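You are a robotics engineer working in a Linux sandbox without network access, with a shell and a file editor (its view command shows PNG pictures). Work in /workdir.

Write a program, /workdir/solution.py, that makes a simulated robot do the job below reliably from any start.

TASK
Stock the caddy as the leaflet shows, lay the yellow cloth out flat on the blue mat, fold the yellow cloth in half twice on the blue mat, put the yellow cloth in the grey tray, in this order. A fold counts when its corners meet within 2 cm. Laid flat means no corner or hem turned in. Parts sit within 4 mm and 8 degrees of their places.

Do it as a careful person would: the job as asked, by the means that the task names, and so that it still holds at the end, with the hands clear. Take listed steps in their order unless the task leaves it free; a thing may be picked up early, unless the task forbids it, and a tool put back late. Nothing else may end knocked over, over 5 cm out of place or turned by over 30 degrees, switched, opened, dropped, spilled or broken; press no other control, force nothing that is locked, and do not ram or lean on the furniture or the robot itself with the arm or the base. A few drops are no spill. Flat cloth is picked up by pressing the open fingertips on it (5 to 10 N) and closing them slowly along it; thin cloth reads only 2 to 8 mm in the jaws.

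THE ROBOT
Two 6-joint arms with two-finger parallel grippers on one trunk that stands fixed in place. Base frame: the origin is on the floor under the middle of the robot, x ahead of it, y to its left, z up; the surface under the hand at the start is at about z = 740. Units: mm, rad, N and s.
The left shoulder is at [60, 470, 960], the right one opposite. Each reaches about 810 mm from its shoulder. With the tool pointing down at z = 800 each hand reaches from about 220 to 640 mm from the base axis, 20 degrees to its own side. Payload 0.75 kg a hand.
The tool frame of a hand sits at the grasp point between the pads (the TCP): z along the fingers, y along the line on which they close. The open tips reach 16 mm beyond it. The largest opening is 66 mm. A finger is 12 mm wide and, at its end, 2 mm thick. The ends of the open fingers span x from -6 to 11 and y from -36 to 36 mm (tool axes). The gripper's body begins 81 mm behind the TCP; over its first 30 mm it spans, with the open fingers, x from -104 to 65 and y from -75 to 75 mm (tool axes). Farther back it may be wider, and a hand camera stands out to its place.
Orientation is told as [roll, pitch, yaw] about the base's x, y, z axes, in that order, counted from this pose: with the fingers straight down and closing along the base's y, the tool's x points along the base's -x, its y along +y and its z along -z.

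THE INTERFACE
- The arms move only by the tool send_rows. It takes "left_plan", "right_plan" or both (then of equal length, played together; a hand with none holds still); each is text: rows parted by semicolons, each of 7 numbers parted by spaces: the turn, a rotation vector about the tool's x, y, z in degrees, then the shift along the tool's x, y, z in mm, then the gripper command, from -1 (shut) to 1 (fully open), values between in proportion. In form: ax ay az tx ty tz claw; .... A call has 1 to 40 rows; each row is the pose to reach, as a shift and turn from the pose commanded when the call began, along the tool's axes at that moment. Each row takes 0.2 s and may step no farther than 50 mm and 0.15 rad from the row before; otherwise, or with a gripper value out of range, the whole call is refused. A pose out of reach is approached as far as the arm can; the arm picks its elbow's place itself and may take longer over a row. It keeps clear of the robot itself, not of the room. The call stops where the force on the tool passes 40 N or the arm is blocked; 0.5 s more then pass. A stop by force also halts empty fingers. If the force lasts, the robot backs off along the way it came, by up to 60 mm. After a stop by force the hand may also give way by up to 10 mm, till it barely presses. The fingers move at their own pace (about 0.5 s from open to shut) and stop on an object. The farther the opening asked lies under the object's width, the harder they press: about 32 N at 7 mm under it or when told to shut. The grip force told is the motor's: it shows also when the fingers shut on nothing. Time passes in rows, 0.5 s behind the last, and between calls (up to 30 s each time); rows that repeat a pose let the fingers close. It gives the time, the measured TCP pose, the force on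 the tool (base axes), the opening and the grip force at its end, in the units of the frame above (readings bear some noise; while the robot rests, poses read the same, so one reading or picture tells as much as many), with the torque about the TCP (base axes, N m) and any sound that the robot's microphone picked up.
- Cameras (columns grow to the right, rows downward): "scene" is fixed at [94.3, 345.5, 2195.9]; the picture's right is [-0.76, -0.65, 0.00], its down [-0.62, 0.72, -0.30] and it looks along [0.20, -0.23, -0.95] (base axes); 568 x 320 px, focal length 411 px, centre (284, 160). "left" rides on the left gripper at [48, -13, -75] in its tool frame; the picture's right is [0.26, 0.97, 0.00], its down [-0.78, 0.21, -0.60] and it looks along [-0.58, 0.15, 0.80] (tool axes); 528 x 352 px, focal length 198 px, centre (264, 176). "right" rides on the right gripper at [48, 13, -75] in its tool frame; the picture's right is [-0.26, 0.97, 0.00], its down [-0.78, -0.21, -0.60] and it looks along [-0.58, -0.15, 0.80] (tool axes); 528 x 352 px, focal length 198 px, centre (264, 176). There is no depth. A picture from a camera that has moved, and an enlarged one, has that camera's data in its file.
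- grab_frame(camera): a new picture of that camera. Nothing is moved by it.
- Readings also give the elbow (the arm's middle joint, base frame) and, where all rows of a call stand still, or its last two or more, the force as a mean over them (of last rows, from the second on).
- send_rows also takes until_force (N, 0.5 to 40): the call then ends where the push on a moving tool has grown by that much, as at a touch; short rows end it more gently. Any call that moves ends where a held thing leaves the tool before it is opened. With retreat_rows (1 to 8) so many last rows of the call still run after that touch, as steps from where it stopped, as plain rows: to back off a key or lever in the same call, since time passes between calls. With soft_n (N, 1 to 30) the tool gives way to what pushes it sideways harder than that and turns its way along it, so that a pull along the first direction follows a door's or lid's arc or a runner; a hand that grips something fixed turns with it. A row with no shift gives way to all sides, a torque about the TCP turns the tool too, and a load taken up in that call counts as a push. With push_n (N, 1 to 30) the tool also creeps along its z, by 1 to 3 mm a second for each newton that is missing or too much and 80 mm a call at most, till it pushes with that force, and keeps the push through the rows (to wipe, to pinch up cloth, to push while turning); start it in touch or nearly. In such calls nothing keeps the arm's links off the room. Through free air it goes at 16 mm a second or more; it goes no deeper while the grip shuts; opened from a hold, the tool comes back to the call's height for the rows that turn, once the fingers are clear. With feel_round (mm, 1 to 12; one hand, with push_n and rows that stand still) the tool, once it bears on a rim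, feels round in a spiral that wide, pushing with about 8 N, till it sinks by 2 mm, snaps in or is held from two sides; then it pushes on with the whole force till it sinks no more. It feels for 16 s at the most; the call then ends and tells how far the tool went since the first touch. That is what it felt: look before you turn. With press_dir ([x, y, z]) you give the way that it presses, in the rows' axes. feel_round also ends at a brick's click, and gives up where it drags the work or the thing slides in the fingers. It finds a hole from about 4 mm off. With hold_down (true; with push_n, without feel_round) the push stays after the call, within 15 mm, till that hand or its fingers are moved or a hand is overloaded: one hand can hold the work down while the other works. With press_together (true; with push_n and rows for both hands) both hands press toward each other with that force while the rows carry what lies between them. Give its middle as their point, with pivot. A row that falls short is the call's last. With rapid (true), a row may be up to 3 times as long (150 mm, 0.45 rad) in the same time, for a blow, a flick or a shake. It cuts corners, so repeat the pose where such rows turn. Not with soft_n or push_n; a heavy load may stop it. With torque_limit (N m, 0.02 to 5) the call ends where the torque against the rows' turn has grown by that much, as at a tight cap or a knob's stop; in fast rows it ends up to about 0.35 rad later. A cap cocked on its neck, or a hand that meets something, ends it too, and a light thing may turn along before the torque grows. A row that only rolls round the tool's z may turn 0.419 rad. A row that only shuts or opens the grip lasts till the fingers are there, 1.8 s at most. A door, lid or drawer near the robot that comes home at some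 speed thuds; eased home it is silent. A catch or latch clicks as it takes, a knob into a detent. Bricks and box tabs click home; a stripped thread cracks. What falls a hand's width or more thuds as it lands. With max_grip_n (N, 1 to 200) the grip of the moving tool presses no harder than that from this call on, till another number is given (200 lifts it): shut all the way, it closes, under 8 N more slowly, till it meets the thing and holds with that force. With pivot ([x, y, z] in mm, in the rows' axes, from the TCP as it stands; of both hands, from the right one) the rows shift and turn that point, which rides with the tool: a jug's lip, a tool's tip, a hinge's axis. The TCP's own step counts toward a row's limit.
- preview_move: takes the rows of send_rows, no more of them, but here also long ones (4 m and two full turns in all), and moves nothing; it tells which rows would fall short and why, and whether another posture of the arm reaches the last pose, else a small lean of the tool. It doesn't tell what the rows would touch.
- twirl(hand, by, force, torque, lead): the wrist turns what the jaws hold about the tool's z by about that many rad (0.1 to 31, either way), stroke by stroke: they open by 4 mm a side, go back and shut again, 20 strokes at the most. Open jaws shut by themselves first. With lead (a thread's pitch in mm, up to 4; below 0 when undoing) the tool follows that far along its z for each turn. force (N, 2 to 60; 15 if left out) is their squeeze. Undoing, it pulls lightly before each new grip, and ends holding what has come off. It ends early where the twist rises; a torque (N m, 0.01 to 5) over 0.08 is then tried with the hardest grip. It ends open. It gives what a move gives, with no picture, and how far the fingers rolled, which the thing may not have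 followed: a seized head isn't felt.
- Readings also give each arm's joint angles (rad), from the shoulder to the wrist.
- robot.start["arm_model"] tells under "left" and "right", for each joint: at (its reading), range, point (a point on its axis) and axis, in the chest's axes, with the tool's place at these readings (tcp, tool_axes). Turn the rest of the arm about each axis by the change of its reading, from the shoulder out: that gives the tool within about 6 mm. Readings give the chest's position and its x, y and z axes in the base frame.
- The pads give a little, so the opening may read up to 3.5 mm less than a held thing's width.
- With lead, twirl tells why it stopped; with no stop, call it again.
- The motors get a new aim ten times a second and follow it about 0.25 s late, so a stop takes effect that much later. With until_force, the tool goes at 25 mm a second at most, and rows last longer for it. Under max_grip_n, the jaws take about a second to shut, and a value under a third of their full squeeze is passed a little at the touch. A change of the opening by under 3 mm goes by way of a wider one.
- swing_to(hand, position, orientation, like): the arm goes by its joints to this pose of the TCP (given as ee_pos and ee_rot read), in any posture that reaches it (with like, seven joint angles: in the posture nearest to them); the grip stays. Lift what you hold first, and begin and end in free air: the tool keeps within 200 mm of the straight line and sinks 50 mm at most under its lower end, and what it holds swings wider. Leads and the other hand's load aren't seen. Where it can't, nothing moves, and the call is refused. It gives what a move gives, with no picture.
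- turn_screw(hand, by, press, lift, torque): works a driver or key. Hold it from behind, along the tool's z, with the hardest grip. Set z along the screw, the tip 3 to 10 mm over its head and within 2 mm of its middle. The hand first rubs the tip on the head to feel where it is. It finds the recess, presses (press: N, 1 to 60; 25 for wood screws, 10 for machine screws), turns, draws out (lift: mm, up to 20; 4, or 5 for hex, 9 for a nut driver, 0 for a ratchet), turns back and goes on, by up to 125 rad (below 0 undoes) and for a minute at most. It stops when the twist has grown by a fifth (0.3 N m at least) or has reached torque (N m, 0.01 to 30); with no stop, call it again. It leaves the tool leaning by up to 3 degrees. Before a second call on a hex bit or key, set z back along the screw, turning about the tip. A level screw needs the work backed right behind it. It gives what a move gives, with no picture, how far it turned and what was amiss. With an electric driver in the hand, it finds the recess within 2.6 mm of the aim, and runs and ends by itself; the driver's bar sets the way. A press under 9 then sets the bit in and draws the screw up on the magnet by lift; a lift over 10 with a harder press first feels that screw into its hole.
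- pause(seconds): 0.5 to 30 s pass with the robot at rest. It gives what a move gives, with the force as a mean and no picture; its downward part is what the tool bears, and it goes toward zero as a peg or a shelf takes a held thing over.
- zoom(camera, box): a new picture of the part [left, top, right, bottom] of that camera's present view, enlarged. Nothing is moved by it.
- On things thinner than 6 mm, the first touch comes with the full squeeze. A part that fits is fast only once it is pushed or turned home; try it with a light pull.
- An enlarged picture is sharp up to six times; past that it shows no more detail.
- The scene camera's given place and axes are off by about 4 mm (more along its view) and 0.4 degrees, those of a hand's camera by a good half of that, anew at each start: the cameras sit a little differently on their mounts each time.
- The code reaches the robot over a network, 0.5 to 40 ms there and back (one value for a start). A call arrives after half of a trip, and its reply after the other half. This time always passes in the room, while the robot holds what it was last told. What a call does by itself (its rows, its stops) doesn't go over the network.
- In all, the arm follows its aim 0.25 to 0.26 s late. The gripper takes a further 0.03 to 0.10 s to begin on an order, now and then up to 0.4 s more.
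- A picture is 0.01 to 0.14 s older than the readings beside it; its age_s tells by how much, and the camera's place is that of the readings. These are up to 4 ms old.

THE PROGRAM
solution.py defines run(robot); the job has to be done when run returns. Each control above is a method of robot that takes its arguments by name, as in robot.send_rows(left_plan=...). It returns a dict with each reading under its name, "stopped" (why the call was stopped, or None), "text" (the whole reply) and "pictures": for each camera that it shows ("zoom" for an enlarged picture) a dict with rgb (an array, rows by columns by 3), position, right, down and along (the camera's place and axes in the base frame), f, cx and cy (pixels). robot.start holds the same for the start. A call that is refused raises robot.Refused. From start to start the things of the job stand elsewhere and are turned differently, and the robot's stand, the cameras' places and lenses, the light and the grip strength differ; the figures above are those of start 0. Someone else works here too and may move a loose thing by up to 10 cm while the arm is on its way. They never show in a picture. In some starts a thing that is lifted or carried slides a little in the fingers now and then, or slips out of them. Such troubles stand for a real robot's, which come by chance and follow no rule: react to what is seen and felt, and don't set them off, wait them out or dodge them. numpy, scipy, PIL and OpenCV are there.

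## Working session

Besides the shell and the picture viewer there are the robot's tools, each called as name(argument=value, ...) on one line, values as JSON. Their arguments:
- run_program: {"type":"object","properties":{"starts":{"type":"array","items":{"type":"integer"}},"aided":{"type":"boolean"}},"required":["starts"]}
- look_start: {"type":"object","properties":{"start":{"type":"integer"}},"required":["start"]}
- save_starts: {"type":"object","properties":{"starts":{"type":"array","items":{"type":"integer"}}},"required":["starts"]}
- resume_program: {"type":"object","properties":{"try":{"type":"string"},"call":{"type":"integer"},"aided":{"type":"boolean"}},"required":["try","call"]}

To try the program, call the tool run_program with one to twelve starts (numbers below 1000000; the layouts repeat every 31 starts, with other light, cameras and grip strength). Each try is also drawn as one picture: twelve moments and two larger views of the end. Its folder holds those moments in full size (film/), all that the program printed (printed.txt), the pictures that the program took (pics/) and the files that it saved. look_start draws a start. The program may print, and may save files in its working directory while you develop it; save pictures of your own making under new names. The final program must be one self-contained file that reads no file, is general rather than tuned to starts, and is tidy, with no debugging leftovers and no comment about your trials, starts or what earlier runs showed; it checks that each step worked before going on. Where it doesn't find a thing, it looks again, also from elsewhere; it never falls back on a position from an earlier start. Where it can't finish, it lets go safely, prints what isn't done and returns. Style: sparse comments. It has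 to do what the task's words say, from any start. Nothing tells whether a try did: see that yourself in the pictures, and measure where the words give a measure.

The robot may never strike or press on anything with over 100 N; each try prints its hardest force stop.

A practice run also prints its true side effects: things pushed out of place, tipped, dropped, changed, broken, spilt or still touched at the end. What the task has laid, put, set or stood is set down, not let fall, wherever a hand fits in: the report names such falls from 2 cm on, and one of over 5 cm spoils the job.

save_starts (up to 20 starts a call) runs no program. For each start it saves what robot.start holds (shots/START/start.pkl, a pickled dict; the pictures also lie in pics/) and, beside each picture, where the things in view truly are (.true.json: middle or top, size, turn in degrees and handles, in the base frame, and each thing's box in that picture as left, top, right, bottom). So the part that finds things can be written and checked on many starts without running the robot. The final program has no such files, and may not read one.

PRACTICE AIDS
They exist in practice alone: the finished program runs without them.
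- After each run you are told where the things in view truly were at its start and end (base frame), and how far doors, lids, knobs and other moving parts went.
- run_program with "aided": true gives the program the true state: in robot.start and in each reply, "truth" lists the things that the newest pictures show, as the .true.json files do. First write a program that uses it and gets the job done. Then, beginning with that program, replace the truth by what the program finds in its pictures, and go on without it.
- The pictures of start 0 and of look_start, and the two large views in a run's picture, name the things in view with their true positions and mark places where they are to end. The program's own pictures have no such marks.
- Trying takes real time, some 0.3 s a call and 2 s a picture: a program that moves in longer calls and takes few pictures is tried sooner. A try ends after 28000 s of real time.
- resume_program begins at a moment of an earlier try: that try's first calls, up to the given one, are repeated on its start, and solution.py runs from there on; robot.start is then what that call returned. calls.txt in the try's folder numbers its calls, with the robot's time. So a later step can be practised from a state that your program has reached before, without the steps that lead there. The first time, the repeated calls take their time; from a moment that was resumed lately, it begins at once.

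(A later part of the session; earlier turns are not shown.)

```bash
cd /workdir && cat src/vision.py
```

```text
# ---------------------------------------------------------------- pictures

BENCH, MAT, DARK, PALE, RED, BLUE, YELLOW, BROWN, GREEN, OTHER = (1 << k for k in range(10))
ANY = 1023
GROUND = BENCH | MAT


def colour_classes(rgb):
    logs = np.log(rgb + 8)
    a, b = logs[..., 0] - logs[..., 1], logs[..., 2] - logs[..., 1]
    light = rgb.mean(-1)
    grey = (abs(a - .01) < .19) & (abs(b + .04) < .2)
    rules = [(light < 22, DARK), (a > .78 - .35 * np.minimum(b + .3, 0), RED),
             ((a > np.maximum(.25, -.45 * b)) & (b > -1.1), BROWN),
             ((a > -.1) & (b < -.42), YELLOW), ((a < -.3) & (b < -.41), GREEN),
             ((a < -.39) & (b > .2), BLUE), ((a < .05) & (b > .16), MAT),
             ((a < -.18), BENCH), (grey & (light < 98), DARK), (grey, PALE)]
    return np.select([r for r, _ in rules], [c for _, c in rules], OTHER).astype(np.uint16)


class View:
    """A picture with its colours balanced and classed; what the robot hides has class 0."""

    def __init__(self, world, camera, picture):
        self.world, self.arm = world, world.body.arms.get(camera)
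        self.f, self.centre = picture['f'], np.array([picture['cx'], picture['cy']])
        self.told = camera_pose(picture)
        if self.arm:
            self.q = self.arm.joints(self.told @ inv(self.arm.mount))
        rgb = cv2.GaussianBlur(np.asarray(picture['rgb'], np.float32), (0, 0), .7)
        r, g, b = rgb.transpose(2, 0, 1)
        samples = [((g > 1.3 * r) & (g < 1.95 * r) & (g > 1.04 * b) & (b > 1.06 * r), (78, 120, 98)),
                   ((b > 1.3 * g) & (b < 2 * g) & (g > r) & (g < 1.5 * r) & (b > 50), (69, 82, 128))]
        seen, colour = max(samples, key=lambda s: s[0].sum())
        if seen.sum() > 3000:
            world.gains[camera] = np.float32(colour / np.median(rgb[seen], 0))
        self.rgb = rgb * world.gains.get(camera, 1)
        self.size = np.array(rgb.shape[1::-1])
        self.colours = colour_classes(self.rgb)
        self.classes = self.colours * ~self.robot_mask()

    def robot_mask(self):
        mask = np.zeros(self.rgb.shape[:2], np.uint8)
        into = inv(self.pose())
        for arm in self.world.body.arms.values():
            pieces = arm.shape(arm.tool, arm.gap)[:4 if arm is self.arm else None]
            for piece in pieces:
                X = apply(into, piece)
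                if (X[:, 2] > 8).sum() > 2:
                    cv2.fillConvexPoly(mask, cv2.convexHull(np.int32(self.pixels(X[X[:, 2] > 8]))), 1)
        spread = int(self.f * (.03 if self.arm else .01))
        near = cv2.dilate(mask, np.ones((2 * spread + 1,) * 2, np.uint8))
        dark = cv2.dilate(np.uint8(self.colours & (DARK | PALE | OTHER) > 0) * near, np.ones((5, 5), np.uint8))
        return dark > 0

    def pose(self, x=None):
        x = self.world.x if x is None else x
        if not self.arm:
            return self.told @ nudge(x[SCENE])
        error = x[ARM[self.arm.side]]
        return self.arm.true_pose(self.q, error) @ self.arm.camera_on_tool(error)

    def pixels(self, X):
        return X[..., :2] / np.maximum(X[..., 2:], 1) * self.f + self.centre - .5

    def project(self, X):
        return self.pixels(apply(inv(self.pose()), X))

    def on_plane(self, uv, z):
        C = self.pose()
        d = (np.asarray(uv, float) + .5 - self.centre) / self.f
        d = d @ C[:3, :2].T + C[:3, 2]
        return C[:3, 3] + d * ((z - C[2, 3]) / np.minimum(d[..., 2:], -1e-3))

    def read(self, image, uv):
        """The image at these pixels, 0 outside it."""
        flat = np.clip(uv, -9, 9000).astype(np.float32).reshape(-1, 2)
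        rows = np.resize(flat, (-(-len(flat) // 4096), 4096, 2))
        out = cv2.remap(image, rows, None, cv2.INTER_LINEAR if image.dtype == np.float32 else cv2.INTER_NEAREST)
        return out.reshape(-1, *image.shape[2:])[:len(flat)].reshape(uv.shape[:-1] + image.shape[2:])

    def find_edges(self, uv, normal, reach, inner, outer, lenience):
        """How far along each normal the picture has an edge, at best from an inner to an outer class."""
        s = np.arange(-np.ceil(reach.max()) - 3, np.ceil(reach.max()) + 3.1, .5)
        line = uv[:, None] + s[:, None] * normal[:, None]
        rgb, classes = self.read(self.rgb, line), self.read(self.classes, line)
        fits = (classes[:, :-10] & inner[:, None] > 0) & (classes[:, 10:] & outer[:, None] > 0)
        step = rgb[:, 6:-4] - rgb[:, 4:-6]
        shade = (outer == DARK)[:, None]
        strength = np.where(shade, np.maximum(-step.sum(-1), 0) / 1.7, norm(step))
        fits &= np.where(shade, rgb[:, 10:].sum(-1) < .88 * rgb[:, :-10].sum(-1), classes[:, :-10] != classes[:, 10:])
        s = s[5:-5]
        rated = strength * np.maximum(fits, lenience) * (abs(s) <= reach[:, None]) * (1 - .3 * abs(s) / reach[:, None])
        best = rated.argmax(1)
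        near = np.clip(best[:, None] + np.arange(-3, 4), 0, len(s) - 1)
        weights = np.take_along_axis(strength, near, 1) ** 2 + 1e-9
        return (weights * s[near]).sum(1) / weights.sum(1), rated.max(1) > 3.5


# ---------------------------------------------------------------- things

def ring(count):
    return np.c_[toward(np.arange(count) * 2 * np.pi / count).T, np.zeros(count)]


def outline(half, spacing):
    """Points on a rectangle's sides and their outward normals."""
    points, normals = [], []
    for out in ring(4).round():
        side = np.cross(UP, out)
        length = abs(side[:2]) @ half - 5
        for t in np.linspace(-length, length, int(2 * length / spacing) + 2):
            points.append(out * at(half, 0) + t * side)
            normals.append(out)
    return np.array(points), np.array(normals)


def edge_set(X, out, inner, outer, along=None):
    along = np.cross(UP, out) if along is None else along
    return [np.broadcast_to(v, np.shape(X)) for v in (X, along, out)] + \
        [np.broadcast_to(v, len(X)) for v in (inner, outer)]


class Thing:
    """A rigid thing whose frame lies in the middle of its foot."""
    yaws = np.zeros(1)
    grid, least, enough, lenience = 6., .55, 50, 0.
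    slack = (6, 6, .01, 1e-4, 1e-4, .05)

    def __init__(self, name):
        self.name = name
        self.base = self.slot = self.world = self.holder = None
        self.stocked = False

    def local(self, x=None):
        return self.base @ nudge((self.world.x if x is None else x)[self.slot])

    @property
    def pose(self):
        return self.holder.tool @ self.local() if self.holder else self.local()

    @property
    def xy(self):
        return self.pose[:2, 3]

    @property
    def yaw(self):
        return heading(self.pose[:, 0])

    def bonus(self, view, place):
        return 0.

    def hides(self, eye, X):
        return np.zeros(len(X), bool)


class Slab(Thing):
    def __init__(self, name, size, colour, around, period):
        super().__init__(name)
        self.half, self.height = np.array(size[:2]) / 2, size[2]
        self.colour, self.around, self.radius = colour, around, norm(self.half)
        self.yaws = np.arange(-period / 2, period / 2, np.pi / 36)

    def probes(self):
        X, out = outline(self.half, self.half[0] / 2.5)
        top = self.height * UP
        return [(np.vstack([top, X - 7 * out + top, X[::3] / 2 + top]), self.colour),
                (X + 9 * out + top, ANY & ~self.colour)]

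    def hull(self, margin=0.):
        x, y = self.half + margin
        return block((0, -x, x, -y, y), (self.height, -x, x, -y, y), (4, 4, 2))

    def edges(self, eye):
        X, out = outline(self.half, self.half[0] / 22)
        X[:, 2] = np.where(((eye - X) * out).sum(1) > 0, 0, self.height)
        return [edge_set(X, out, self.colour, self.around)]

    def distance(self, X):
        d = np.c_[abs(X[:, :2]) - self.half, X[:, 2] - self.height]
        return norm(np.maximum(d, 0)) + np.minimum(d.max(1), 0)


class Caddy(Slab):
    FLOOR = 6.
    slack = (6, 6, 1, .008, .008, .06)

    def __init__(self, parts):
        super().__init__('caddy', (190, 124, 34), DARK, GROUND, 2 * np.pi)
        self.parts = parts

    def probes(self):
        (top, colour), (around, _) = super().probes()
        return [(top, ANY & ~GROUND if self.parts[0].stocked else colour), (around, ANY & ~DARK)]

    def bonus(self, view, place):
        light, signs = view.rgb.mean(-1) * (view.classes & (DARK | PALE) > 0), []
        for p in self.parts:
            if p.stocked:
                axis = at(p.hole, 0) + np.outer(np.linspace(45, p.levels[1], 6), UP)
                signs.append(view.read(view.classes, place(axis)) & p.colour > 0)
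            else:
                top, hole = (view.read(light, place(at(p.hole, self.height) + ring(6) * (p.bore + d))) for d in (5, -5))
                signs.append(np.clip(3 * (top - hole) / (top + 1), -1, 1) * (top > 0) * (hole > 0))
        return np.hstack(signs).mean(-1)

    def edges(self, eye):
        return super().edges(eye) + [edge_set(at(p.hole, self.height) + ring(32) * p.bore, -ring(32), DARK | PALE, DARK)
                                     for p in self.parts if not p.stocked]

    def hides(self, eye, X):
        t = (self.height - eye[2]) / np.minimum(X[:, 2] - eye[2], -1)
        return (X[:, 2] < self.height - 1) & (abs(eye[:2] + t[:, None] * (X - eye)[:, :2]) < self.half).all(1)

    def seat(self, part):
        return apply(self.pose, at(part.hole, self.FLOOR))


class Leaflet(Thing):
    """A card folded like a tent; its x axis points from the printed side to the back."""
    HALF, HEIGHT = np.array([96., 210.]), 265.
    yaws = np.arange(-.5, .51, .05)
    grid, radius = 8., 231.

    def face(self, across, up):
        return np.array([[self.HALF[0] * (z / self.HEIGHT - 1), y, z] for z in up for y in across])

    def probes(self):
        across = np.linspace(-200, 200, 7)
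        return [(np.vstack([self.face([0], [8]), self.face(across, [8]), self.face([-203, 203], [40, 80, 120])]), PALE),
                (np.vstack([self.face(across, [0]) - [9, 0, 0], self.face([-222, 222], [3, 25, 50])]), ANY & ~PALE)]

    def distance(self, X):
        slope = unit([self.HEIGHT, self.HALF[0]])
        d = np.c_[(abs(X[:, 0]) - self.HALF[0]) * slope[0] + X[:, 2] * slope[1],
                  abs(X[:, 1]) - self.HALF[1], X[:, 2] - self.HEIGHT]
        return norm(np.maximum(d, 0)) + np.minimum(d.max(1), 0) - 8


class Part(Thing):
    """A container, given by its profile of (height, radius), and its hole in the caddy."""
    grid, least, enough, lenience = 3., .3, 20, .45
    slack = (7, 7, .3, .002, .002, 1e-4)

    def __init__(self, name, profile, cap_from, colour, cap_colour, grip_at, hole, bore):
        super().__init__(name)
        self.levels, self.radii = np.array(profile, float).T
        self.radius, self.height = self.radii[0], self.levels[-1]
        self.cap_from, self.colour, self.cap_colour = cap_from, colour, cap_colour
        self.grip_at, self.hole, self.bore = grip_at, np.array(hole, float), bore

    def radius_at(self, z):
        return np.interp(z, self.levels, self.radii)

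    def probes(self):
        r, heights = self.radius, self.levels[1] * np.array([.14, .3, .92])
        return [(np.array([[r * np.cos(a), r * np.sin(a), z] for z in heights for a in (0, -.5, .5)]), self.colour),
                (np.array([[0, s * (r + 7), z] for z in heights for s in (-1, 1)] + [[r + 8, 0, 0]]), ANY & ~self.colour),
                (np.array([[0, s * self.radii[-1] / 2, self.height - 5] for s in (-1, 0, 1)]), self.cap_colour)]

    def hull(self, margin=0.):
        return np.vstack([ring(8) * (self.radius + margin) + z * UP
                          for z in np.linspace(-margin, self.height + margin, 4)])

    def crosses(self, eye, X, before):
        """Whether the sight lines to X meet the part, before X or anywhere."""
        d = X - eye
        middle = (at((0, 0), self.height / 2) - eye) @ d.T / norm(d) ** 2
        t = middle[:, None] + np.linspace(-.6, .6, 101) * self.height / norm(d)[:, None]
        P = eye + t[..., None] * d[:, None]
        inside = (P[..., 2] > 0) & (P[..., 2] < self.height) & (norm(P[..., :2]) < self.radius_at(P[..., 2]))
        return (inside & ((t < 1) | (not before))).any(1)

    def hides(self, eye, X):
        return self.crosses(eye, X, True)

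    def edges(self, eye):
        sets = []
        z = np.arange(2, self.height - 1, 3.)
        r = self.radius_at(z)
        straight = abs(self.radius_at(z + 1.5) - self.radius_at(z - 1.5)) < .05
        z, r = z[straight], r[straight]
        for side in (-1, 1):
            out = np.c_[toward(heading(eye) + side * np.arccos(np.minimum(r / norm(eye[:2]), 1))).T, 0 * z]
            sets.append((out * r[:, None] + np.outer(z, UP), out, 0 * out + UP))
        for z, r in zip(self.levels, self.radii):
            out = ring(48 if z == 0 else 28)
            sets.append((out * r + z * UP, out, np.cross(UP, out)))
        X, out, along = (np.vstack(v) for v in zip(*sets))
        on = ~self.crosses(eye, X + .6 * out, False)
        colour = np.where(X[:, 2] > self.cap_from, self.cap_colour, self.colour)
        sets = [edge_set(X[on], out[on], colour[on], ANY & ~colour[on], along[on])]
        if not self.colour & self.cap_colour:
            out = ring(28)
            X = out * self.radius_at(self.cap_from + .2) + self.cap_from * UP
            on = (unit(eye - X) * out).sum(1) > .15
            sets.append(edge_set(X[on], UP, self.colour, self.cap_colour, np.cross(UP, out[on])))
        return sets

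    def distance(self, X):
        d = np.stack([norm(X[:, :2])[:, None] - self.radii[1:], X[:, 2:] - self.levels[1:]], -1)
        return (norm(np.maximum(d, 0)) + np.minimum(d.max(-1), 0)).min(1)


def leaflet_parts():
    """The parts in the leaflet's order."""
    return [
        Part('alcohol dispenser', [(0, 26), (69, 26), (78, 17), (84, 17), (98, 21)], 78, PALE, PALE | DARK, 60, (-60, 26.4), 26.6),
        Part('flux remover can', [(0, 21), (98, 21.2), (120, 20.8), (125, 15.5)], 98, RED, DARK, 84, (7, 28), 21.6),
        Part('lacquer bottle', [(0, 19), (66, 19), (74, 13.3), (92, 13.3)], 74, BLUE, PALE, 60, (66, 28), 19.6),
        Part('swab tube', [(0, 16.5), (91, 16.5), (91.1, 17.2), (104, 17)], 91, YELLOW, PALE, 78, (-60, -36.6), 17.1),
        Part('flux bottle', [(0, 13.5), (64, 13.5), (73, 7.5), (88, 7.5), (100, 2.5)], 73, BROWN, DARK, 58, (7, -35), 14.1),
        Part('solder tube', [(0, 10.5), (68, 10.5), (68.1, 11.2), (80, 11)], 68, GREEN, PALE | DARK, 60, (66, -35), 11.1)]


# ---------------------------------------------------------------- what stands where

SCENE, SHAKE = slice(0, 6), slice(6, 12)
ARM = {'left': slice(12, 33), 'right': slice(33, 54)}
ARM_SPREAD = [.02, .012, .012, .045, .035, .05] + [4] * 3 + [.005] * 3 + [.004] * 3 + [1.8] * 3 + [.004] * 3
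PLINTH = 185., 835.
WORK_AREA = (200, 900), (-640, 680)


class World:
    """One Kalman filter over the places of things and the errors of arms and cameras."""

    def __init__(self, body):
        self.body, self.gains = body, {}
        self.parts = leaflet_parts()
        self.caddy = Caddy(self.parts)
        self.mat = Slab('blue mat', (390, 390, 2), MAT, BENCH, np.pi / 2)
        self.tray = Slab('grey tray', (215, 215, 20), PALE, GROUND, np.pi / 2)
        self.leaflet = Leaflet('leaflet')
        self.things = [self.mat, self.tray, self.leaflet, self.caddy] + self.parts
        self.x = np.zeros(54 + 6 * len(self.things))
        self.P = np.eye(len(self.x))
        self.forget(SCENE, [4, 4, 8, .007, .007, .007])
        for k, thing in enumerate(self.things):
            thing.world, thing.slot = self, slice(54 + 6 * k, 60 + 6 * k)
        for side, arm in body.arms.items():
            arm.error = self.x[ARM[side]]
            self.forget(ARM[side], ARM_SPREAD)
            self.tie_fingertips(arm)

    def forget(self, slot, spread):
        self.x[slot] = self.P[slot, :] = self.P[:, slot] = 0
        self.loosen(slot, spread)

    def loosen(self, slot, spread):
        self.P[slot, slot] += np.diag(np.square(spread))

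    def put(self, thing, T, spread=None, holder=None):
        thing.base, thing.holder = T, holder
        self.forget(thing.slot, thing.slack if spread is None else spread)

    def tie_fingertips(self, arm):
        """However the joints err, the fingertips lie within some millimetres of their reading."""
        slot = ARM[arm.side]
        q = arm.joints(arm.pointing(at((420, arm.shoulder[1] / 3), TABLE + 100)))
        H = np.array([arm.true_pose(q, e)[:3, 3] - arm.forward(q)[:3, 3] for e in np.eye(21) * 1e-4]).T / 1e-4
        P = self.P[slot, slot]
        P -= P @ H.T @ np.linalg.solve(H @ P @ H.T + 25 * np.eye(3), H @ P)

    def look(self, camera):
        return View(self, camera, self.body.robot.grab_frame(camera=camera)['pictures'][camera])

    def zoom(self, camera, points):
        """An enlarged picture that holds these points."""
        arm, whole = self.body.arms.get(camera), self.body.robot.start['pictures'][camera]
        C = arm.tool @ arm.camera_on_tool() if arm else camera_pose(whole) @ nudge(self.x[SCENE])
        size = np.array(whole['rgb'].shape[1::-1])
        X = apply(inv(C), points)
        uv = np.clip(X[:, :2] / np.maximum(X[:, 2:], 1) * whole['f'] + size / 2, 0, size)
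        half = size / 2 * max((np.ptp(uv, axis=0) / size).max(), 1 / 6)
        if half[0] > .45 * size[0]:
            return self.look(camera)
        middle = np.clip((uv.min(0) + uv.max(0)) / 2, half, size - half)
        box = [int(round(v)) for v in (*(middle - half), *(middle + half))]
        return View(self, camera, self.body.robot.zoom(camera=camera, box=box)['pictures']['zoom'])

    def ground(self, xy, radius=0.):
        on_mat = self.mat.base is not None and \
            self.mat.distance(apply(inv(self.mat.pose), [at(xy, TABLE)]))[0] < radius / 2
        return MAT_TOP if on_mat else TABLE

    def rate(self, thing, views, xy, yaw):
        """How well the thing, standing at each of these places, explains the views."""
        groups = thing.probes()
        hits, shown = np.zeros((2, len(groups), len(xy)))
        bonus = 0.
        for view in views:
            angle = heading((view.pose()[:2, 3] - xy).T) if isinstance(thing, Part) else yaw
            c, s = np.cos(angle)[:, None], np.sin(angle)[:, None]

            def place(X):
                return view.project(np.stack([xy[:, :1] + c * X[:, 0] - s * X[:, 1],
                                              xy[:, 1:] + s * X[:, 0] + c * X[:, 1], TABLE + X[:, 2] + 0 * c], -1))
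            weight = np.minimum(norm(np.ptp(place(groups[0][0][::3]), axis=1)) / 14, 1) ** 2
            for k, (X, colour) in enumerate(groups):
                classes = view.read(view.classes, place(X))
                hits[k] += weight * (classes & colour > 0).mean(1)
                shown[k] += weight * (classes > 0).mean(1)
            bonus = bonus + thing.bonus(view, place)
        share = hits / (shown + .08)
        share[2:] = .5 + .5 * share[2:]
        return share.prod(0) * (1 + bonus / (shown[0] + .08))

    def gone(self, thing, views):
        """Whether the views show bare bench where the thing stood."""
        X = apply(thing.pose, thing.hull() * [.6, .6, .8])
        classes = np.hstack([view.read(view.classes, view.project(X)) for view in views])
        return (classes & GROUND > 0).sum() > .35 * (classes > 0).sum() + 2

    def search(self, thing, views, near=None, within=150.):
        """Put the thing where the views show it best; False if they do not show it."""
        xy = np.stack(np.meshgrid(*[np.arange(*r, thing.grid) for r in WORK_AREA]), -1).reshape(-1, 2)
        if near is not None:
            xy = xy[norm(xy - near) < within]
        for other in self.things[1:3]:
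            if other.base is not None and other is not thing:
                xy = xy[other.distance(apply(inv(other.pose), np.c_[xy, np.full(len(xy), TABLE)])) > 0]
        X, colour = thing.probes()[0]
        if not isinstance(thing, Leaflet):
            X = X[::3] * UP if isinstance(thing, Part) else ring(8) * (thing.half.min() - 12) + X[0]
        X = np.c_[xy, np.full(len(xy), TABLE)][:, None] + X[:9]
        classes = np.hstack([view.read(view.classes, view.project(X)) for view in views])
        xy = xy[(classes & colour > 0).sum(1) > (.6 if isinstance(thing, Slab) else .25) * (classes > 0).sum(1) + .5]
        if not len(xy):
            return False
        scores = np.array([self.rate(thing, views, xy, np.full(len(xy), yaw)) for yaw in thing.yaws])
        turn, spot = np.unravel_index(scores.argmax(), scores.shape)
        note('search', thing.name, xy[spot], np.degrees(thing.yaws[turn]), scores.max(), len(xy))
        if scores.max() < thing.least:
            return False
        z = self.ground(xy[spot]) if isinstance(thing, Part) else TABLE
        self.put(thing, pose(at(xy[spot], z), rot(0, 0, thing.yaws[turn])))
        return True

    def seen_from(self, view, thing, x):
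        """The thing's pose in the camera's frame under the state x."""
        T = thing.local(x)
        if thing.holder is view.arm is not None:
            return inv(view.arm.camera_on_tool(x[ARM[view.arm.side]])) @ T
        return inv(view.pose(x) @ nudge(x[SHAKE])) @ T

    def visible_edges(self, view, thing, T):
        eye = inv(T)[:3, 3]
        X, along, out, inner, outer = (np.concatenate(v) for v in zip(*thing.edges(eye)))
        uv = view.pixels(apply(T, X))
        normal = unit((view.pixels(apply(T, X + .1 * along)) - uv)[:, ::-1] * [1, -1])
        normal *= np.sign(((view.pixels(apply(T, X + .1 * out)) - uv) * normal).sum(1))[:, None]
        shown = (view.read(view.classes, uv + 3 * normal) > 0) & (view.read(view.classes, uv - 3 * normal) > 0)
        shown &= apply(T, X)[:, 2] > 20
        for other in [self.caddy] + self.parts:
            if other is not thing and other.base is not None:
                into = inv(other.pose) @ thing.pose
                shown &= ~other.hides(apply(into, eye), apply(into, X))
        return X[shown], uv[shown], normal[shown], inner[shown], outer[shown]

    def fit(self, view, thing, least=.5):
        """Match the thing's edges and learn from them. None if too little of it shows."""
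        self.forget(SHAKE, [.25] * 3 + [.0008] * 3)
        x, L = self.x.copy(), np.linalg.cholesky(self.P + 1e-12 * np.eye(len(self.x)))
        used = np.r_[SHAKE, thing.slot, ARM[view.arm.side] if view.arm else SCENE]
        for shrink in (1, .5, .2, 0):
            T = self.seen_from(view, thing, x)
            X, uv, normal, inner, outer = self.visible_edges(view, thing, T)
            if len(X) < thing.enough:
                return None
            H = np.zeros((len(X), len(x)))
            for k in used:
                moved = self.seen_from(view, thing, x + 1e-5 * (np.arange(len(x)) == k))
                H[:, k] = ((view.pixels(apply(moved, X)) - uv) * normal).sum(1) / 1e-5
            A = H @ L
            blur = np.hypot(.6, .3 * view.f / np.median(apply(T, X)[:, 2]))
            reach = np.minimum(2.5 * norm(A), 45) * shrink + 3.5 * blur
            offset, found = view.find_edges(uv, normal, reach, inner, outer, thing.lenience)
            target, miss = offset + H @ (x - self.x), offset
            for scale in np.geomspace(reach.max() / 2, blur, 8):
                weight = found / (1 + (miss / scale / 1.5) ** 2) ** 2 / max(blur, scale / 2) ** 2 * min(1, 40 / len(X))
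                info = np.eye(len(x)) + A.T @ (A * weight[:, None])
                y = np.linalg.solve(info, A.T @ (weight * target))
                miss = target - A @ y
            x = self.x + L @ y
        good = found & (abs(miss) < 2.2 * blur)
        note('fit', thing.name, view.arm.side if view.arm else 'scene', good.sum(), '/', len(X), 'rms', float(np.sqrt(np.mean(miss[good] ** 2))) if good.any() else 0, 'y', norm(y), 'd', (x - self.x)[thing.slot] * [1, 1, 1, 57, 57, 57])
        self.debug = uv + normal * (offset - miss)[:, None], good; snap(view, self, thing.name)  # DEV
        if good.mean() < least or norm(y) > 7:
            return False
        self.x[:] = x
        P = L @ np.linalg.solve(info, L.T)
        self.P = (P + P.T) / 2
        return True

    def clearance(self, X, ignore=()):
        """The least distance from these points to anything that stands on the bench."""
        least = min(60., np.maximum(X[:, 0] - PLINTH[0], X[:, 2] - PLINTH[1]).min())
        for thing in self.things[1:]:
            if thing.base is not None and thing not in ignore and not thing.holder:
                local = apply(inv(thing.pose), X)
                local = local[norm(local[:, :2]) < thing.radius + least]
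                least = thing.distance(local).min(initial=least)
        return least
```

```bash
cd /workdir && cat src/job.py src/stock.py
```

```text
# ---------------------------------------------------------------- looking round

HIGH = TABLE + 290


class Worker:
    def __init__(self, body, world):
        self.body, self.world = body, world

    def room(self, arm, T, gap, ignore=()):
        """The least distance of hand, forearm and load, at this pose, from the other things."""
        X = arm.shape(T, gap, 1)
        X += [apply(T @ p.local(), p.hull()) for p in self.world.parts if p.holder is arm and p not in ignore]
        return self.world.clearance(np.vstack(X), ignore)

    def way_to(self, arm, T):
        """Up, across above whatever stands between, and down to T."""
        A = arm.goal
        for z in np.arange(max(min(A[2, 3], T[2, 3]), TABLE + 50), HIGH + 200, 25):
            up, over = (arm.within_reach(shifted(P, max(0, z - P[2, 3]) * UP)) for P in (A, T))
            way = [up] + arm.route(up, over)
            if z > HIGH or all(self.room(arm, P, OPEN) > 16 for P in way[1:-1]):
                return way + [T]
        return arm.route(A, T)

    def travel(self, arm, T, **options):
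        arm.trim *= .5
        return self.body.move(arm, *self.way_to(arm, T), **{'speed': 230., 'rest': 1, **options})

    def park(self, arm):
        self.travel(arm, arm.pointing(at(arm.shoulder[:2] * [1, 1.35] + [270, 0], HIGH)))

    def find_mat(self):
        world = self.world
        for arm in (None, self.body.left):
            if arm:
                self.park(arm)
            view = world.look('scene')
            if world.search(world.mat, [view]) and world.fit(view, world.mat):
                return view
        raise Failed('the blue mat was not found')

    def calibrate(self, arm):
        """Look at the mat in several postures to learn how arm and camera truly stand."""
        world, views, fitted = self.world, [], 0
        out = toward(arm.bearing(world.mat.xy))
        distance = norm(world.mat.xy - arm.shoulder[:2])
        for back, aside, z, spin, lean in ((90, 110, 300, -1.3, -.1), (170, 0, 400, 0, -.2),
                                           (90, -110, 300, 1.3, -.1), (260, 0, 220, 0, .25)):
            p = at(arm.shoulder[:2] + out * min(distance - back, 500) + perp(out) * aside, TABLE + z)
            self.travel(arm, arm.pointing(p, arm.bearing(p) + spin, lean), opening=OPEN)
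            views.append(world.look(arm.side))
            fitted += bool(world.fit(views[-1], world.mat))
        if fitted < 2:
            raise Failed('the %s hand camera does not find the mat' % arm.side)
        return views

    def sweep(self, arm, stations):
        views = []
        for bearing, distance, spin in stations:
            bearing, spin = np.sign(arm.shoulder[1]) * np.array([bearing, spin])
            p = at(arm.shoulder[:2] + toward(bearing) * distance, HIGH + 20)
            self.travel(arm, arm.pointing(p, bearing + spin))
            views += [self.world.look(arm.side)]
        return views + [self.overview()]

    def overview(self):
        return self.world.zoom('scene', block((TABLE, 230, 800, -120, 640), (TABLE + 120, 230, 800, -120, 640), (2, 2, 2)))

    def locate(self, thing, views, near=None):
        world = self.world
        before = thing.base, world.x.copy(), world.P.copy()
        if world.search(thing, views, near):
            if isinstance(thing, Leaflet) or any([world.fit(view, thing, .45) for view in views]):
                return True
        thing.base, world.x[:], world.P = before
        return False

    def seek(self, thing):
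        """Look for a thing from more and more places."""
        views = []
        for stations in ([(-.9, 470, 0), (-.1, 400, 0)], [(-.5, 560, .9), (-1.1, 300, -.6), (.2, 500, -1)]):
            views += self.sweep(self.body.right if thing is self.world.tray else self.body.left, stations)
            if self.locate(thing, views):
                return views
        raise Failed('the %s was not found' % thing.name)

    def refresh(self, views, *others):
        """Follow whatever has been moved since it was last seen."""
        world = self.world
        for thing in world.things[3:]:
            if thing.base is not None and not (thing.holder or thing.stocked or thing in others) \
                    and world.gone(thing, views):
                note('GONE', thing.name)
                self.locate(thing, views, thing.xy)
        for part in world.parts:
            if part.stocked:
                world.put(part, pose(world.caddy.seat(part)))

    def survey(self):
        body, world = self.body, self.world
        for arm in body.arms.values():
            body.swing(arm, arm.tool)
        self.park(body.right)
        scene = self.find_mat()
        views = self.calibrate(body.left)
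        views = self.sweep(body.left, [(-.5, 520, .3), (0, 480, -.4), (0, 250, -.3)]) + views + [scene]
        for thing in world.things[1:]:
            if not self.locate(thing, views) and thing is not world.tray:
                self.seek(thing)
        return views  # DEV


# ---------------------------------------------------------------- stocking the caddy

class Slipped(Exception):
    pass


class Stocker(Worker):
    SPINS = np.radians(np.arange(-165, 166, 15))

    def __init__(self, body, world):
        super().__init__(body, world)
        self.arm, self.caddy = body.left, world.caddy

    def best(self, options, gap, ignore):
        """Of these (tool pose, pose to come from, cost), the one within reach that leaves the hand most room."""
        arm, chosen, merit = self.arm, None, -np.inf
        for T, before, cost in sorted(options, key=lambda o: o[2]):
            if 15 - cost > merit and arm.reaches(T) and arm.reaches(before):
                cost += 12 * max(0, .7 - arm.joints(T)[4])
                room = min(self.room(arm, blend(T, before, t), gap, ignore) for t in (0, .5, 1))
                room = min(room, 15, np.vstack(arm.shape(T, gap, 0))[:, 2].min() - TABLE)
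                if room > 1 and room - cost > merit:
                    chosen, merit = T, room - cost
        note('best', ignore[0].name, merit)
        return chosen

    def grasp_for(self, part, gap, back, *ignore):
        p = apply(part.pose, part.grip_at * UP)
        poses = [(leaning(p, self.arm.bearing(p) + spin, lean), 2 * abs(spin) + 9 * abs(lean))
                 for spin in self.SPINS for lean in np.arange(-.9, .95, .1) if lean * np.cos(spin) > -.35]
        return self.best([(T, drawn_back(T, back), cost) for T, cost in poses], gap, [part, *ignore])

    def clear_way_to(self, part, gap, back):
        nearer = [p for p in self.world.parts if not p.stocked and norm(p.xy - part.xy) < 230
                  and norm(p.xy - self.arm.shoulder[:2]) < norm(part.xy - self.arm.shoulder[:2])]
        if not nearer:
            raise Failed('the hand cannot get at the %s' % part.name)
        other = min(nearer, key=lambda p: (self.grasp_for(part, gap, back, p) is None, norm(p.xy - part.xy)))
        if self.pick(other):
            self.stand_aside(other, part.xy)

    def holds(self, part):
        return abs(self.arm.gap - 2 * part.radius + 1.5) < 6

    def pick(self, part):
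        """Take the standing part. False if it was not where it had been seen, or not caught."""
        arm, body, world = self.arm, self.body, self.world
        gap, back = min(OPEN, 2 * part.radius + 22), part.height - part.grip_at + TIP + 18
        T = self.grasp_for(part, gap, back)
        if T is None:
            self.clear_way_to(part, gap, back)
            return False
        self.travel(arm, drawn_back(T, back), opening=OPEN)
        self.refresh([world.look(arm.side), self.overview()])
        if norm(part.xy - T[:2, 3]) > 12:
            return False
        world.loosen(part.slot, [3, 3, 0, 0, 0, 0])
        if not world.fit(world.zoom(arm.side, apply(part.pose, part.hull(10))), part, .4):
            self.seek(part)
            return False
        T = pose(apply(part.pose, part.grip_at * UP), T[:3, :3])
        body.move(arm, drawn_back(T, back - 14), opening=gap, speed=70)
        for z in (12, 0):
            body.correct(arm)
            body.move(arm, drawn_back(T, z), speed=90)
            note('down', arm.tool[:3, 3] - arm.goal[:3, 3], arm.force)
            if arm.tool[2, 3] - T[2, 3] > z + 9:
                body.move(arm, drawn_back(T, back))
                return False
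        body.jaws([arm], 2 * part.radius + 5)
        body.jaws([arm], max(0, 2 * part.radius - 14))
        note('closed', arm.gap)
        if not self.holds(part):
            body.jaws([arm], gap)
            body.move(arm, drawn_back(T, back))
            return False
        world.put(part, inv(arm.tool) @ part.pose, [1.5, 1.5, 1, .03, .03, 1e-4], arm)
        body.move(arm, shifted(T, 25 * UP), speed=70, rest=1)
        self.check_hold(part)
        return True

    def check_hold(self, part):
        """See how the part lies in the fingers; how far its foot has moved there since the last look."""
        world, before = self.world, part.local()
        if not self.holds(part):
            raise Slipped
        view = world.zoom(self.arm.side, apply(part.pose, part.hull(14)[:24]))
        for spread in (1, 5):
            world.loosen(part.slot, spread * np.array([1, 1, 1.5, .02, .02, 0]))
            if world.fit(view, part, .55 if spread == 1 else .4):
                break
        note('hold', (inv(before) @ part.local())[:3, 3], np.degrees(rotvec((inv(before) @ part.local())[:3, :3])), self.arm.gap)
        return norm(part.local()[:3, 3] - before[:3, 3])

    def standing_at(self, part, foot, like):
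        """The tool pose nearest to `like` that holds the part upright with its foot there."""
        axis = (like @ part.local())[:3, 2]
        R = rot(unit(np.cross(axis, UP)) * np.arccos(np.clip(axis[2], -1, 1))) @ like[:3, :3]
        return pose(foot - R @ part.local()[:3, 3], R)

    def release_for(self, part, foot):
        arm = self.arm
        turn = arm.bearing(foot) - heading(arm.tool[:, 1]) + np.pi / 2
        poses = [(self.standing_at(part, foot, pose(R=rot(0, 0, turn + spin)) @ arm.tool), 2 * abs(spin))
                 for spin in self.SPINS]
        return self.best([(T, shifted(T, 55 * UP), cost) for T, cost in poses], min(OPEN, 2 * part.radius + 10), [part])

    def let_go(self, part):
        arm, body = self.arm, self.body
        self.world.put(part, pose(part.pose[:3, 3]))
        body.jaws([arm], min(OPEN, 2 * part.radius + 10))
        body.move(arm, shifted(arm.goal, (part.pose[2, 3] + part.height + 18 - tips(arm.goal)[2]) * UP), speed=90)
        body.jaws([arm], OPEN)

    def stand_aside(self, part, away_from=(0, 0)):
        """Set the part down on a free spot within easy reach, to take it anew."""
        arm, world = self.arm, self.world
        spots = [np.array([x, y]) for x in range(290, 600, 30) for y in range(0, 580, 30)
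                 if norm(np.subtract((x, y), away_from)) > 240]
        for xy in sorted(spots, key=lambda s: norm(s - part.xy)):
            foot = at(xy, world.ground(xy))
            if 300 < norm(xy - arm.shoulder[:2]) < 540 and world.clearance(foot + part.hull()) > 45 \
                    and len({world.ground(xy + d[:2] * (part.radius + 6)) for d in ring(8)}) == 1:
                T = self.release_for(part, foot)
                if T is not None:
                    self.travel(arm, shifted(T, 25 * UP), speed=170)
                    self.check_hold(part)
                    self.body.move(arm, self.standing_at(part, foot + 9 * UP, T), speed=50)
                    self.body.correct(arm)
                    self.body.move(arm, self.standing_at(part, foot - 2 * UP, T), speed=30)
                    return self.let_go(part)
        raise Failed('there is no room to set the %s down' % part.name)

    def sight_caddy(self, part):
        """Measure the caddy from the hand. False if it had to be looked for."""
        world, caddy = self.world, self.caddy
        view = world.look(self.arm.side)
        world.loosen(caddy.slot, [2, 2, .3, .002, .002, .015])
        found = world.fit(view, caddy, .5) is not False
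        if not found and not self.locate(caddy, [view, self.overview()], caddy.xy):
            self.seek(caddy)
        self.refresh([view], part)
        return found

    def insert(self, part):
        """Put the held part into its hole. False if it is still in the hand."""
        arm, body, caddy = self.arm, self.body, self.caddy
        depth = caddy.height - caddy.FLOOR
        T = self.release_for(part, caddy.seat(part))
        if T is None or T[2, 2] > -.85:
            self.stand_aside(part)
            return True

        def lower(height, aside=(0, 0), **options):
            body.move(arm, *(self.standing_at(part, caddy.seat(part) + at(d, height), T)
                             for d in np.reshape(aside, (-1, 2))), **options)
            if not self.holds(part):
                raise Slipped
            note('lower', height, part.pose[:3, 3] - caddy.seat(part), np.degrees(part.pose[:2, 2]), arm.force, arm.way)
            return part.pose[:3, 3] - caddy.seat(part)

        self.travel(arm, shifted(T, (depth + 60) * UP), speed=170)
        self.check_hold(part)
        if not self.sight_caddy(part):
            return False
        lower(depth + 18, speed=90, rest=1)
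        body.correct(arm)
        self.check_hold(part)
        if not self.sight_caddy(part):
            return False
        for height, share in ((11, .8), (7, .6), (3.5, .5)):
            lower(depth + height, speed=30)
            body.correct(arm, share=share)
        miss = lower(depth - 7, speed=25)
        for reach in (1.2, 2.5):
            if miss[2] > depth - 3.5:
                miss = lower(depth - 7, np.vstack([ring(8)[:, :2] * reach, (0, 0)]), speed=30)
        if miss[2] > depth - 3.5:
            lower(depth + 25, speed=60)
            return False
        miss = lower(-2, speed=45)
        if miss[2] > 2:
            miss = lower(-4, np.vstack([ring(6)[:, :2] * 1.2, (0, 0)]), speed=30)
        self.let_go(part)
        return True

    def sits(self, part):
        """Whether the hand camera shows the part down in its hole."""
        world, caddy = self.world, self.caddy
        self.sight_caddy(part)
        if norm(part.xy - caddy.seat(part)[:2]) > 15:
            return False
        world.put(part, pose(caddy.seat(part)), [.5, .5, 6, .02, .02, 1e-4])
        view = world.zoom(self.arm.side, apply(part.pose, part.hull(12)))
        fitted = world.fit(view, part, .35)
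        note('sits', part.pose[:3, 3] - caddy.seat(part))
        return fitted and norm(part.pose[:3, 3] - caddy.seat(part)) < 4

    def stock(self, part):
        for _ in range(10):
            try:
                if (part.holder or self.pick(part)) and self.insert(part) and self.sits(part):
                    part.stocked = True
                    return
            except Slipped:
                note('SLIPPED', self.body.reply['text'][:300])
                self.world.put(part, None)
                self.body.jaws([self.arm], OPEN)
                self.seek(part)
        raise Failed('the %s did not go into the caddy' % part.name)
```

```bash
cd /workdir && cat src/logger.py src/exp3.py src/exp4.py src/exp6.py build.sh tops.py; cat runs/016_start19/notes.txt; ls runs/016_start19; python3 tops.py 400 runs/016_start19
```

```text
import pickle as _pk, time as _tm, traceback as _tb
LOG = []
NOTES = []
def note(*a):
    NOTES.append('[%d] ' % len(LOG) + ' '.join(np.array2string(x, precision=2, suppress_small=True, max_line_width=200).replace('\n', '') if isinstance(x, np.ndarray) else '%.2f' % x if isinstance(x, float) else str(x) for x in a))
def keep(**k):
    LOG[-1].setdefault('extra', {}).update(k)
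class Logged:
    def __init__(s, r):
        s._r = r; s.start = r.start; s.Refused = r.Refused
    def __getattr__(s, n):
        def f(**k):
            t = _tm.time()
            try:
                a = getattr(s._r, n)(**k)
            except s.Refused as e:
                LOG.append(dict(call=n, args=k, reply={'refused': str(e)}, real=0)); raise
            LOG.append(dict(call=n, args=k, reply={x: y for x, y in a.items() if x != 'pictures'}, real=_tm.time() - t))
            return a
        return f
def logged(main):
    def run(robot):
        t = _tm.time()
        _pk.dump({k: v for k, v in robot.start.items() if k != 'pictures'}, open('start.pkl', 'wb'))
        try:
            main(Logged(robot))
        except Exception:
            print(_tb.format_exc()[-900:])
        note('real', _tm.time() - t, 'cpu', _tm.process_time())
        _pk.dump(LOG, open('log.pkl', 'wb')); open('notes.txt', 'w').write('\n'.join(NOTES) + '\n')
    return run
def snap(view, world, tag):
    im = np.clip(view.rgb, 0, 255).astype(np.uint8)
    im[view.classes == 0] = im[view.classes == 0] // 2 + np.uint8([70, 0, 70])
    for (x, y), g in zip(*world.debug): cv2.circle(im, (int(x * 16), int(y * 16)), 20, (0, 255, 0) if g else (255, 0, 0), -1, cv2.LINE_AA, 4)
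    SNAPS.append((len(LOG), tag, im))
    if len(SNAPS) > 300: SNAPS.pop(0)
SNAPS = []
SHOWN = []
def show(k, s):
    im = np.clip(s.rgb, 0, 255).astype(np.uint8).copy()
    c = [t for t in LOG[-1]['reply'].get('truth', []) if t['name'] == 'yellow cloth']
    if c:
        C = np.array(c[0]['own_corners']); m = [t for t in k.body.robot.start['truth'] if t['name'] == 'blue mat'] or [t for t in LOG[-1]['reply']['truth'] if t['name'] == 'blue mat']
        C[:, :2] += k.world.mat.xy - m[0]['top'][:2]; s.true = C
        note('cloth', C.astype(int), c[0]['lies_open'], c[0]['top_z'], 'area', s.area ** .5, norm(C - np.roll(C, 1, 0)).astype(int))
        for j, p in enumerate(C): cv2.circle(im, tuple(int(v) for v in p[:2] - s.origin), 5, [(255, 0, 0), (0, 255, 0), (255, 0, 255), (0, 255, 255)][j], 1)
    im = np.ascontiguousarray(im.transpose(1, 0, 2)[::-1, ::-1, ::-1])
    cv2.putText(im, str(len(LOG)), (40, 60), 0, .7, (255, 255, 255), 2)
    cv2.imwrite('top_%03d.png' % len(LOG), im)
def dump(w, name='world.pkl'):
    _pk.dump((w.x, w.P, [(t.base, t.stocked) for t in w.things], w.gains), open(name, 'wb'))
def resumed(robot, run):
    import json
    d = '/workdir/runs/' + run; now = robot.start
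    robot.start = _pk.load(open(d + '/start.pkl', 'rb'))
    robot.start['pictures'] = {c: dict(json.load(open(f'{d}/pics/000_{c}.json')), rgb=cv2.imread(f'{d}/pics/000_{c}.png')) for c in ('scene', 'left', 'right')}
    b = Body(robot); w = World(b)
    w.x[:], w.P, B, w.gains = _pk.load(open(d + '/world.pkl', 'rb'))
    for t, x in zip(w.things, B): t.base, t.stocked = x if isinstance(x, tuple) else (x, False)
    b.take(robot.pause(seconds=.5))
    for a in b.arms.values(): b.swing(a, a.tool)
    return b, w, 'left_ee_pos' in now
def closeup(w, a, r=55):
    w.zoom(a.side, tips(a.tool) + ring(8) * r)
    c = [t for t in LOG[-1]['reply'].get('truth', []) if t['name'] == 'yellow cloth']
    if c:
        m = [t for t in w.body.robot.start['truth'] if t['name'] == 'blue mat']
        C = np.array(c[0]['own_corners']) + at(w.mat.xy - m[0]['top'][:2], 0) - tips(a.tool)
        note('corner-tip', a.side, C[norm(C).argmin()].round())
@logged
def run(robot):
    b=Body(robot);w=World(b);k=Stocker(b,w)
    k.survey()
    for p in w.parts:
        note('=====',p.name,b.reply['time_s']);k.stock(p)
@logged
def run(robot):
    b=Body(robot);w=World(b);k=Worker(b,w)
    k.survey();k.park(b.left);k.calibrate(b.right)
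    f=Folder(b,w)
    s=f.see(np.array([560,w.mat.xy[1]-330]))
    _pk.dump((w.x,w.P,[t.base for t in w.things],w.gains),open('world.pkl','wb'))
    a=s.angles(25);end,way=f.trail(s,int((norm(s.points-s.middle)-60*a).argmax()),370)
    s=f.see()
    i=int(norm(s.points-end).argmax());n,sense=max((s.straight(i,e),e) for e in(1,-1));note('hem',n,sense)
    if n<90 or not f.spread(s,(i,i+sense*(n-10))):
        end,way=f.trail(s,i+sense*min(n,135),310)
    else: way=np.array([-1,0])
    for _ in range(3):
        s=f.see()
        f.spread(s,[s.farthest(-way+e*perp(way)) for e in(1,-1)]);way=np.array([-1,0])
    s=f.see()
@logged
def run(robot):
    b,w,alt=resumed(robot,'013_start19');f=Folder(b,w)
    s=f.see();f.lies_well(s);note(s.is_flat())
    f.fold(s,[(0,1),(3,2)],0,15)
    s=f.see();f.lies_well(s)
    f.fold(s,[(0,3),(1,2)],6,15)
    s=f.see();f.lies_well(s)
    f.into_tray(s,2,12)
    s=f.see(w.tray.xy);f.lies_well(s)
#!/bin/bash
cd /workdir; cat src/core.py src/vision.py src/job.py $(ls src/stock.py src/cloth.py 2>/dev/null | sort -r) src/logger.py src/$1.py > solution.py; python3 -m py_compile solution.py; date
from dev import *
import sys
rows=[[cv2.resize(cv2.imread(f)[30:-30,30:-30,::-1],(int(sys.argv[1]),)*2,interpolation=cv2.INTER_AREA) for f in sorted(glob.glob(r+'/top_*.png'))] for r in sys.argv[2:]]
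n=min(max(map(len,rows)),1900//int(sys.argv[1]));ims=[]
for r in rows: ims+=r+[np.zeros((9,9,3),np.uint8)]*(-len(r)%n)
save('v/a.png',tile(ims,n))
[5] cloth [[ 246   50  750] [ 515   55  744] [ 534 -219  748] [ 257 -229  754]] 0.96 754.00 area 277.10 [280 269 275 277]
[5] lies -18.87 1.99 [267.03 276.11 273.09 274.64] [112.58  91.46  97.74 110.45] [ 8.04 41.6 ]
[5] True
[5] plan 16.97 [('left', [508.0, 44.0], -37, 34, 38), ('right', [525.0, -211.0], 6, 0, 43)]
[7] unmoved 3.82
[8] unmoved 0.955
[10] press left [-0.54 -3.9   3.97] [-4.8  5.6  5.5]
[10] press right [0.01 0.31 0.67] [-5.4 -1.9  7. ]
[12] pinched [1.9, 1.9]
[12] steer room [21, 33] apart inf short [0, 0] end [[0, 1, 0], [0, 0, 0]]
[13] fold end [-3.48 -4.    6.06]
[13] fold end [-0.25  5.78  1.37]
[17] cloth [[ 221   47  749] [ 281   47  748] [ 292 -215  753] [ 269 -227  743]] 0.42 768.00 area 180.10 [279  60 263  27]
[17] lies 6.44 7.69 [107.5  267.89 119.33 288.09] [107.78 101.   133.17 105.62] [-83.46  51.49]
[19] cloth [[ 221   47  749] [ 281   47  748] [ 292 -215  753] [ 269 -227  743]] 0.42 768.00 area 180.08 [279  60 263  27]
[19] lies 6.53 7.69 [107.51 267.74 119.43 288.11] [107.85 100.7  132.81 105.65] [-83.47  51.5 ]
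[21] unmoved 0.955
[23] press right [2.84 0.94 0.63] [-3.6 -4.8  9.3]
[25] pinched [3.0]
[25] steer room [51] apart  short [0] end [[-1, 0, 0]]
[26] steer room [-6] apart  short [0] end [[0, 0, 1]]
[31] cloth [[ 374 -419  744] [ 376 -361  745] [ 214 -532  769] [ 256 -544  744]] 0.32 799.00 area 160.59 [171  58 236  50]
[31] lies 286.47 42.68 [279.18  42.06 280.26  26.05] [142.21  87.18 114.86 126.19] [ -44.01 -336.85]
[31] real 123.22 cpu 6.33
calls.txt
film
film.png
log.pkl
notes.txt
pics
printed.txt
solution.py
start.pkl
top_005.png
top_017.png
top_019.png
top_031.png
```

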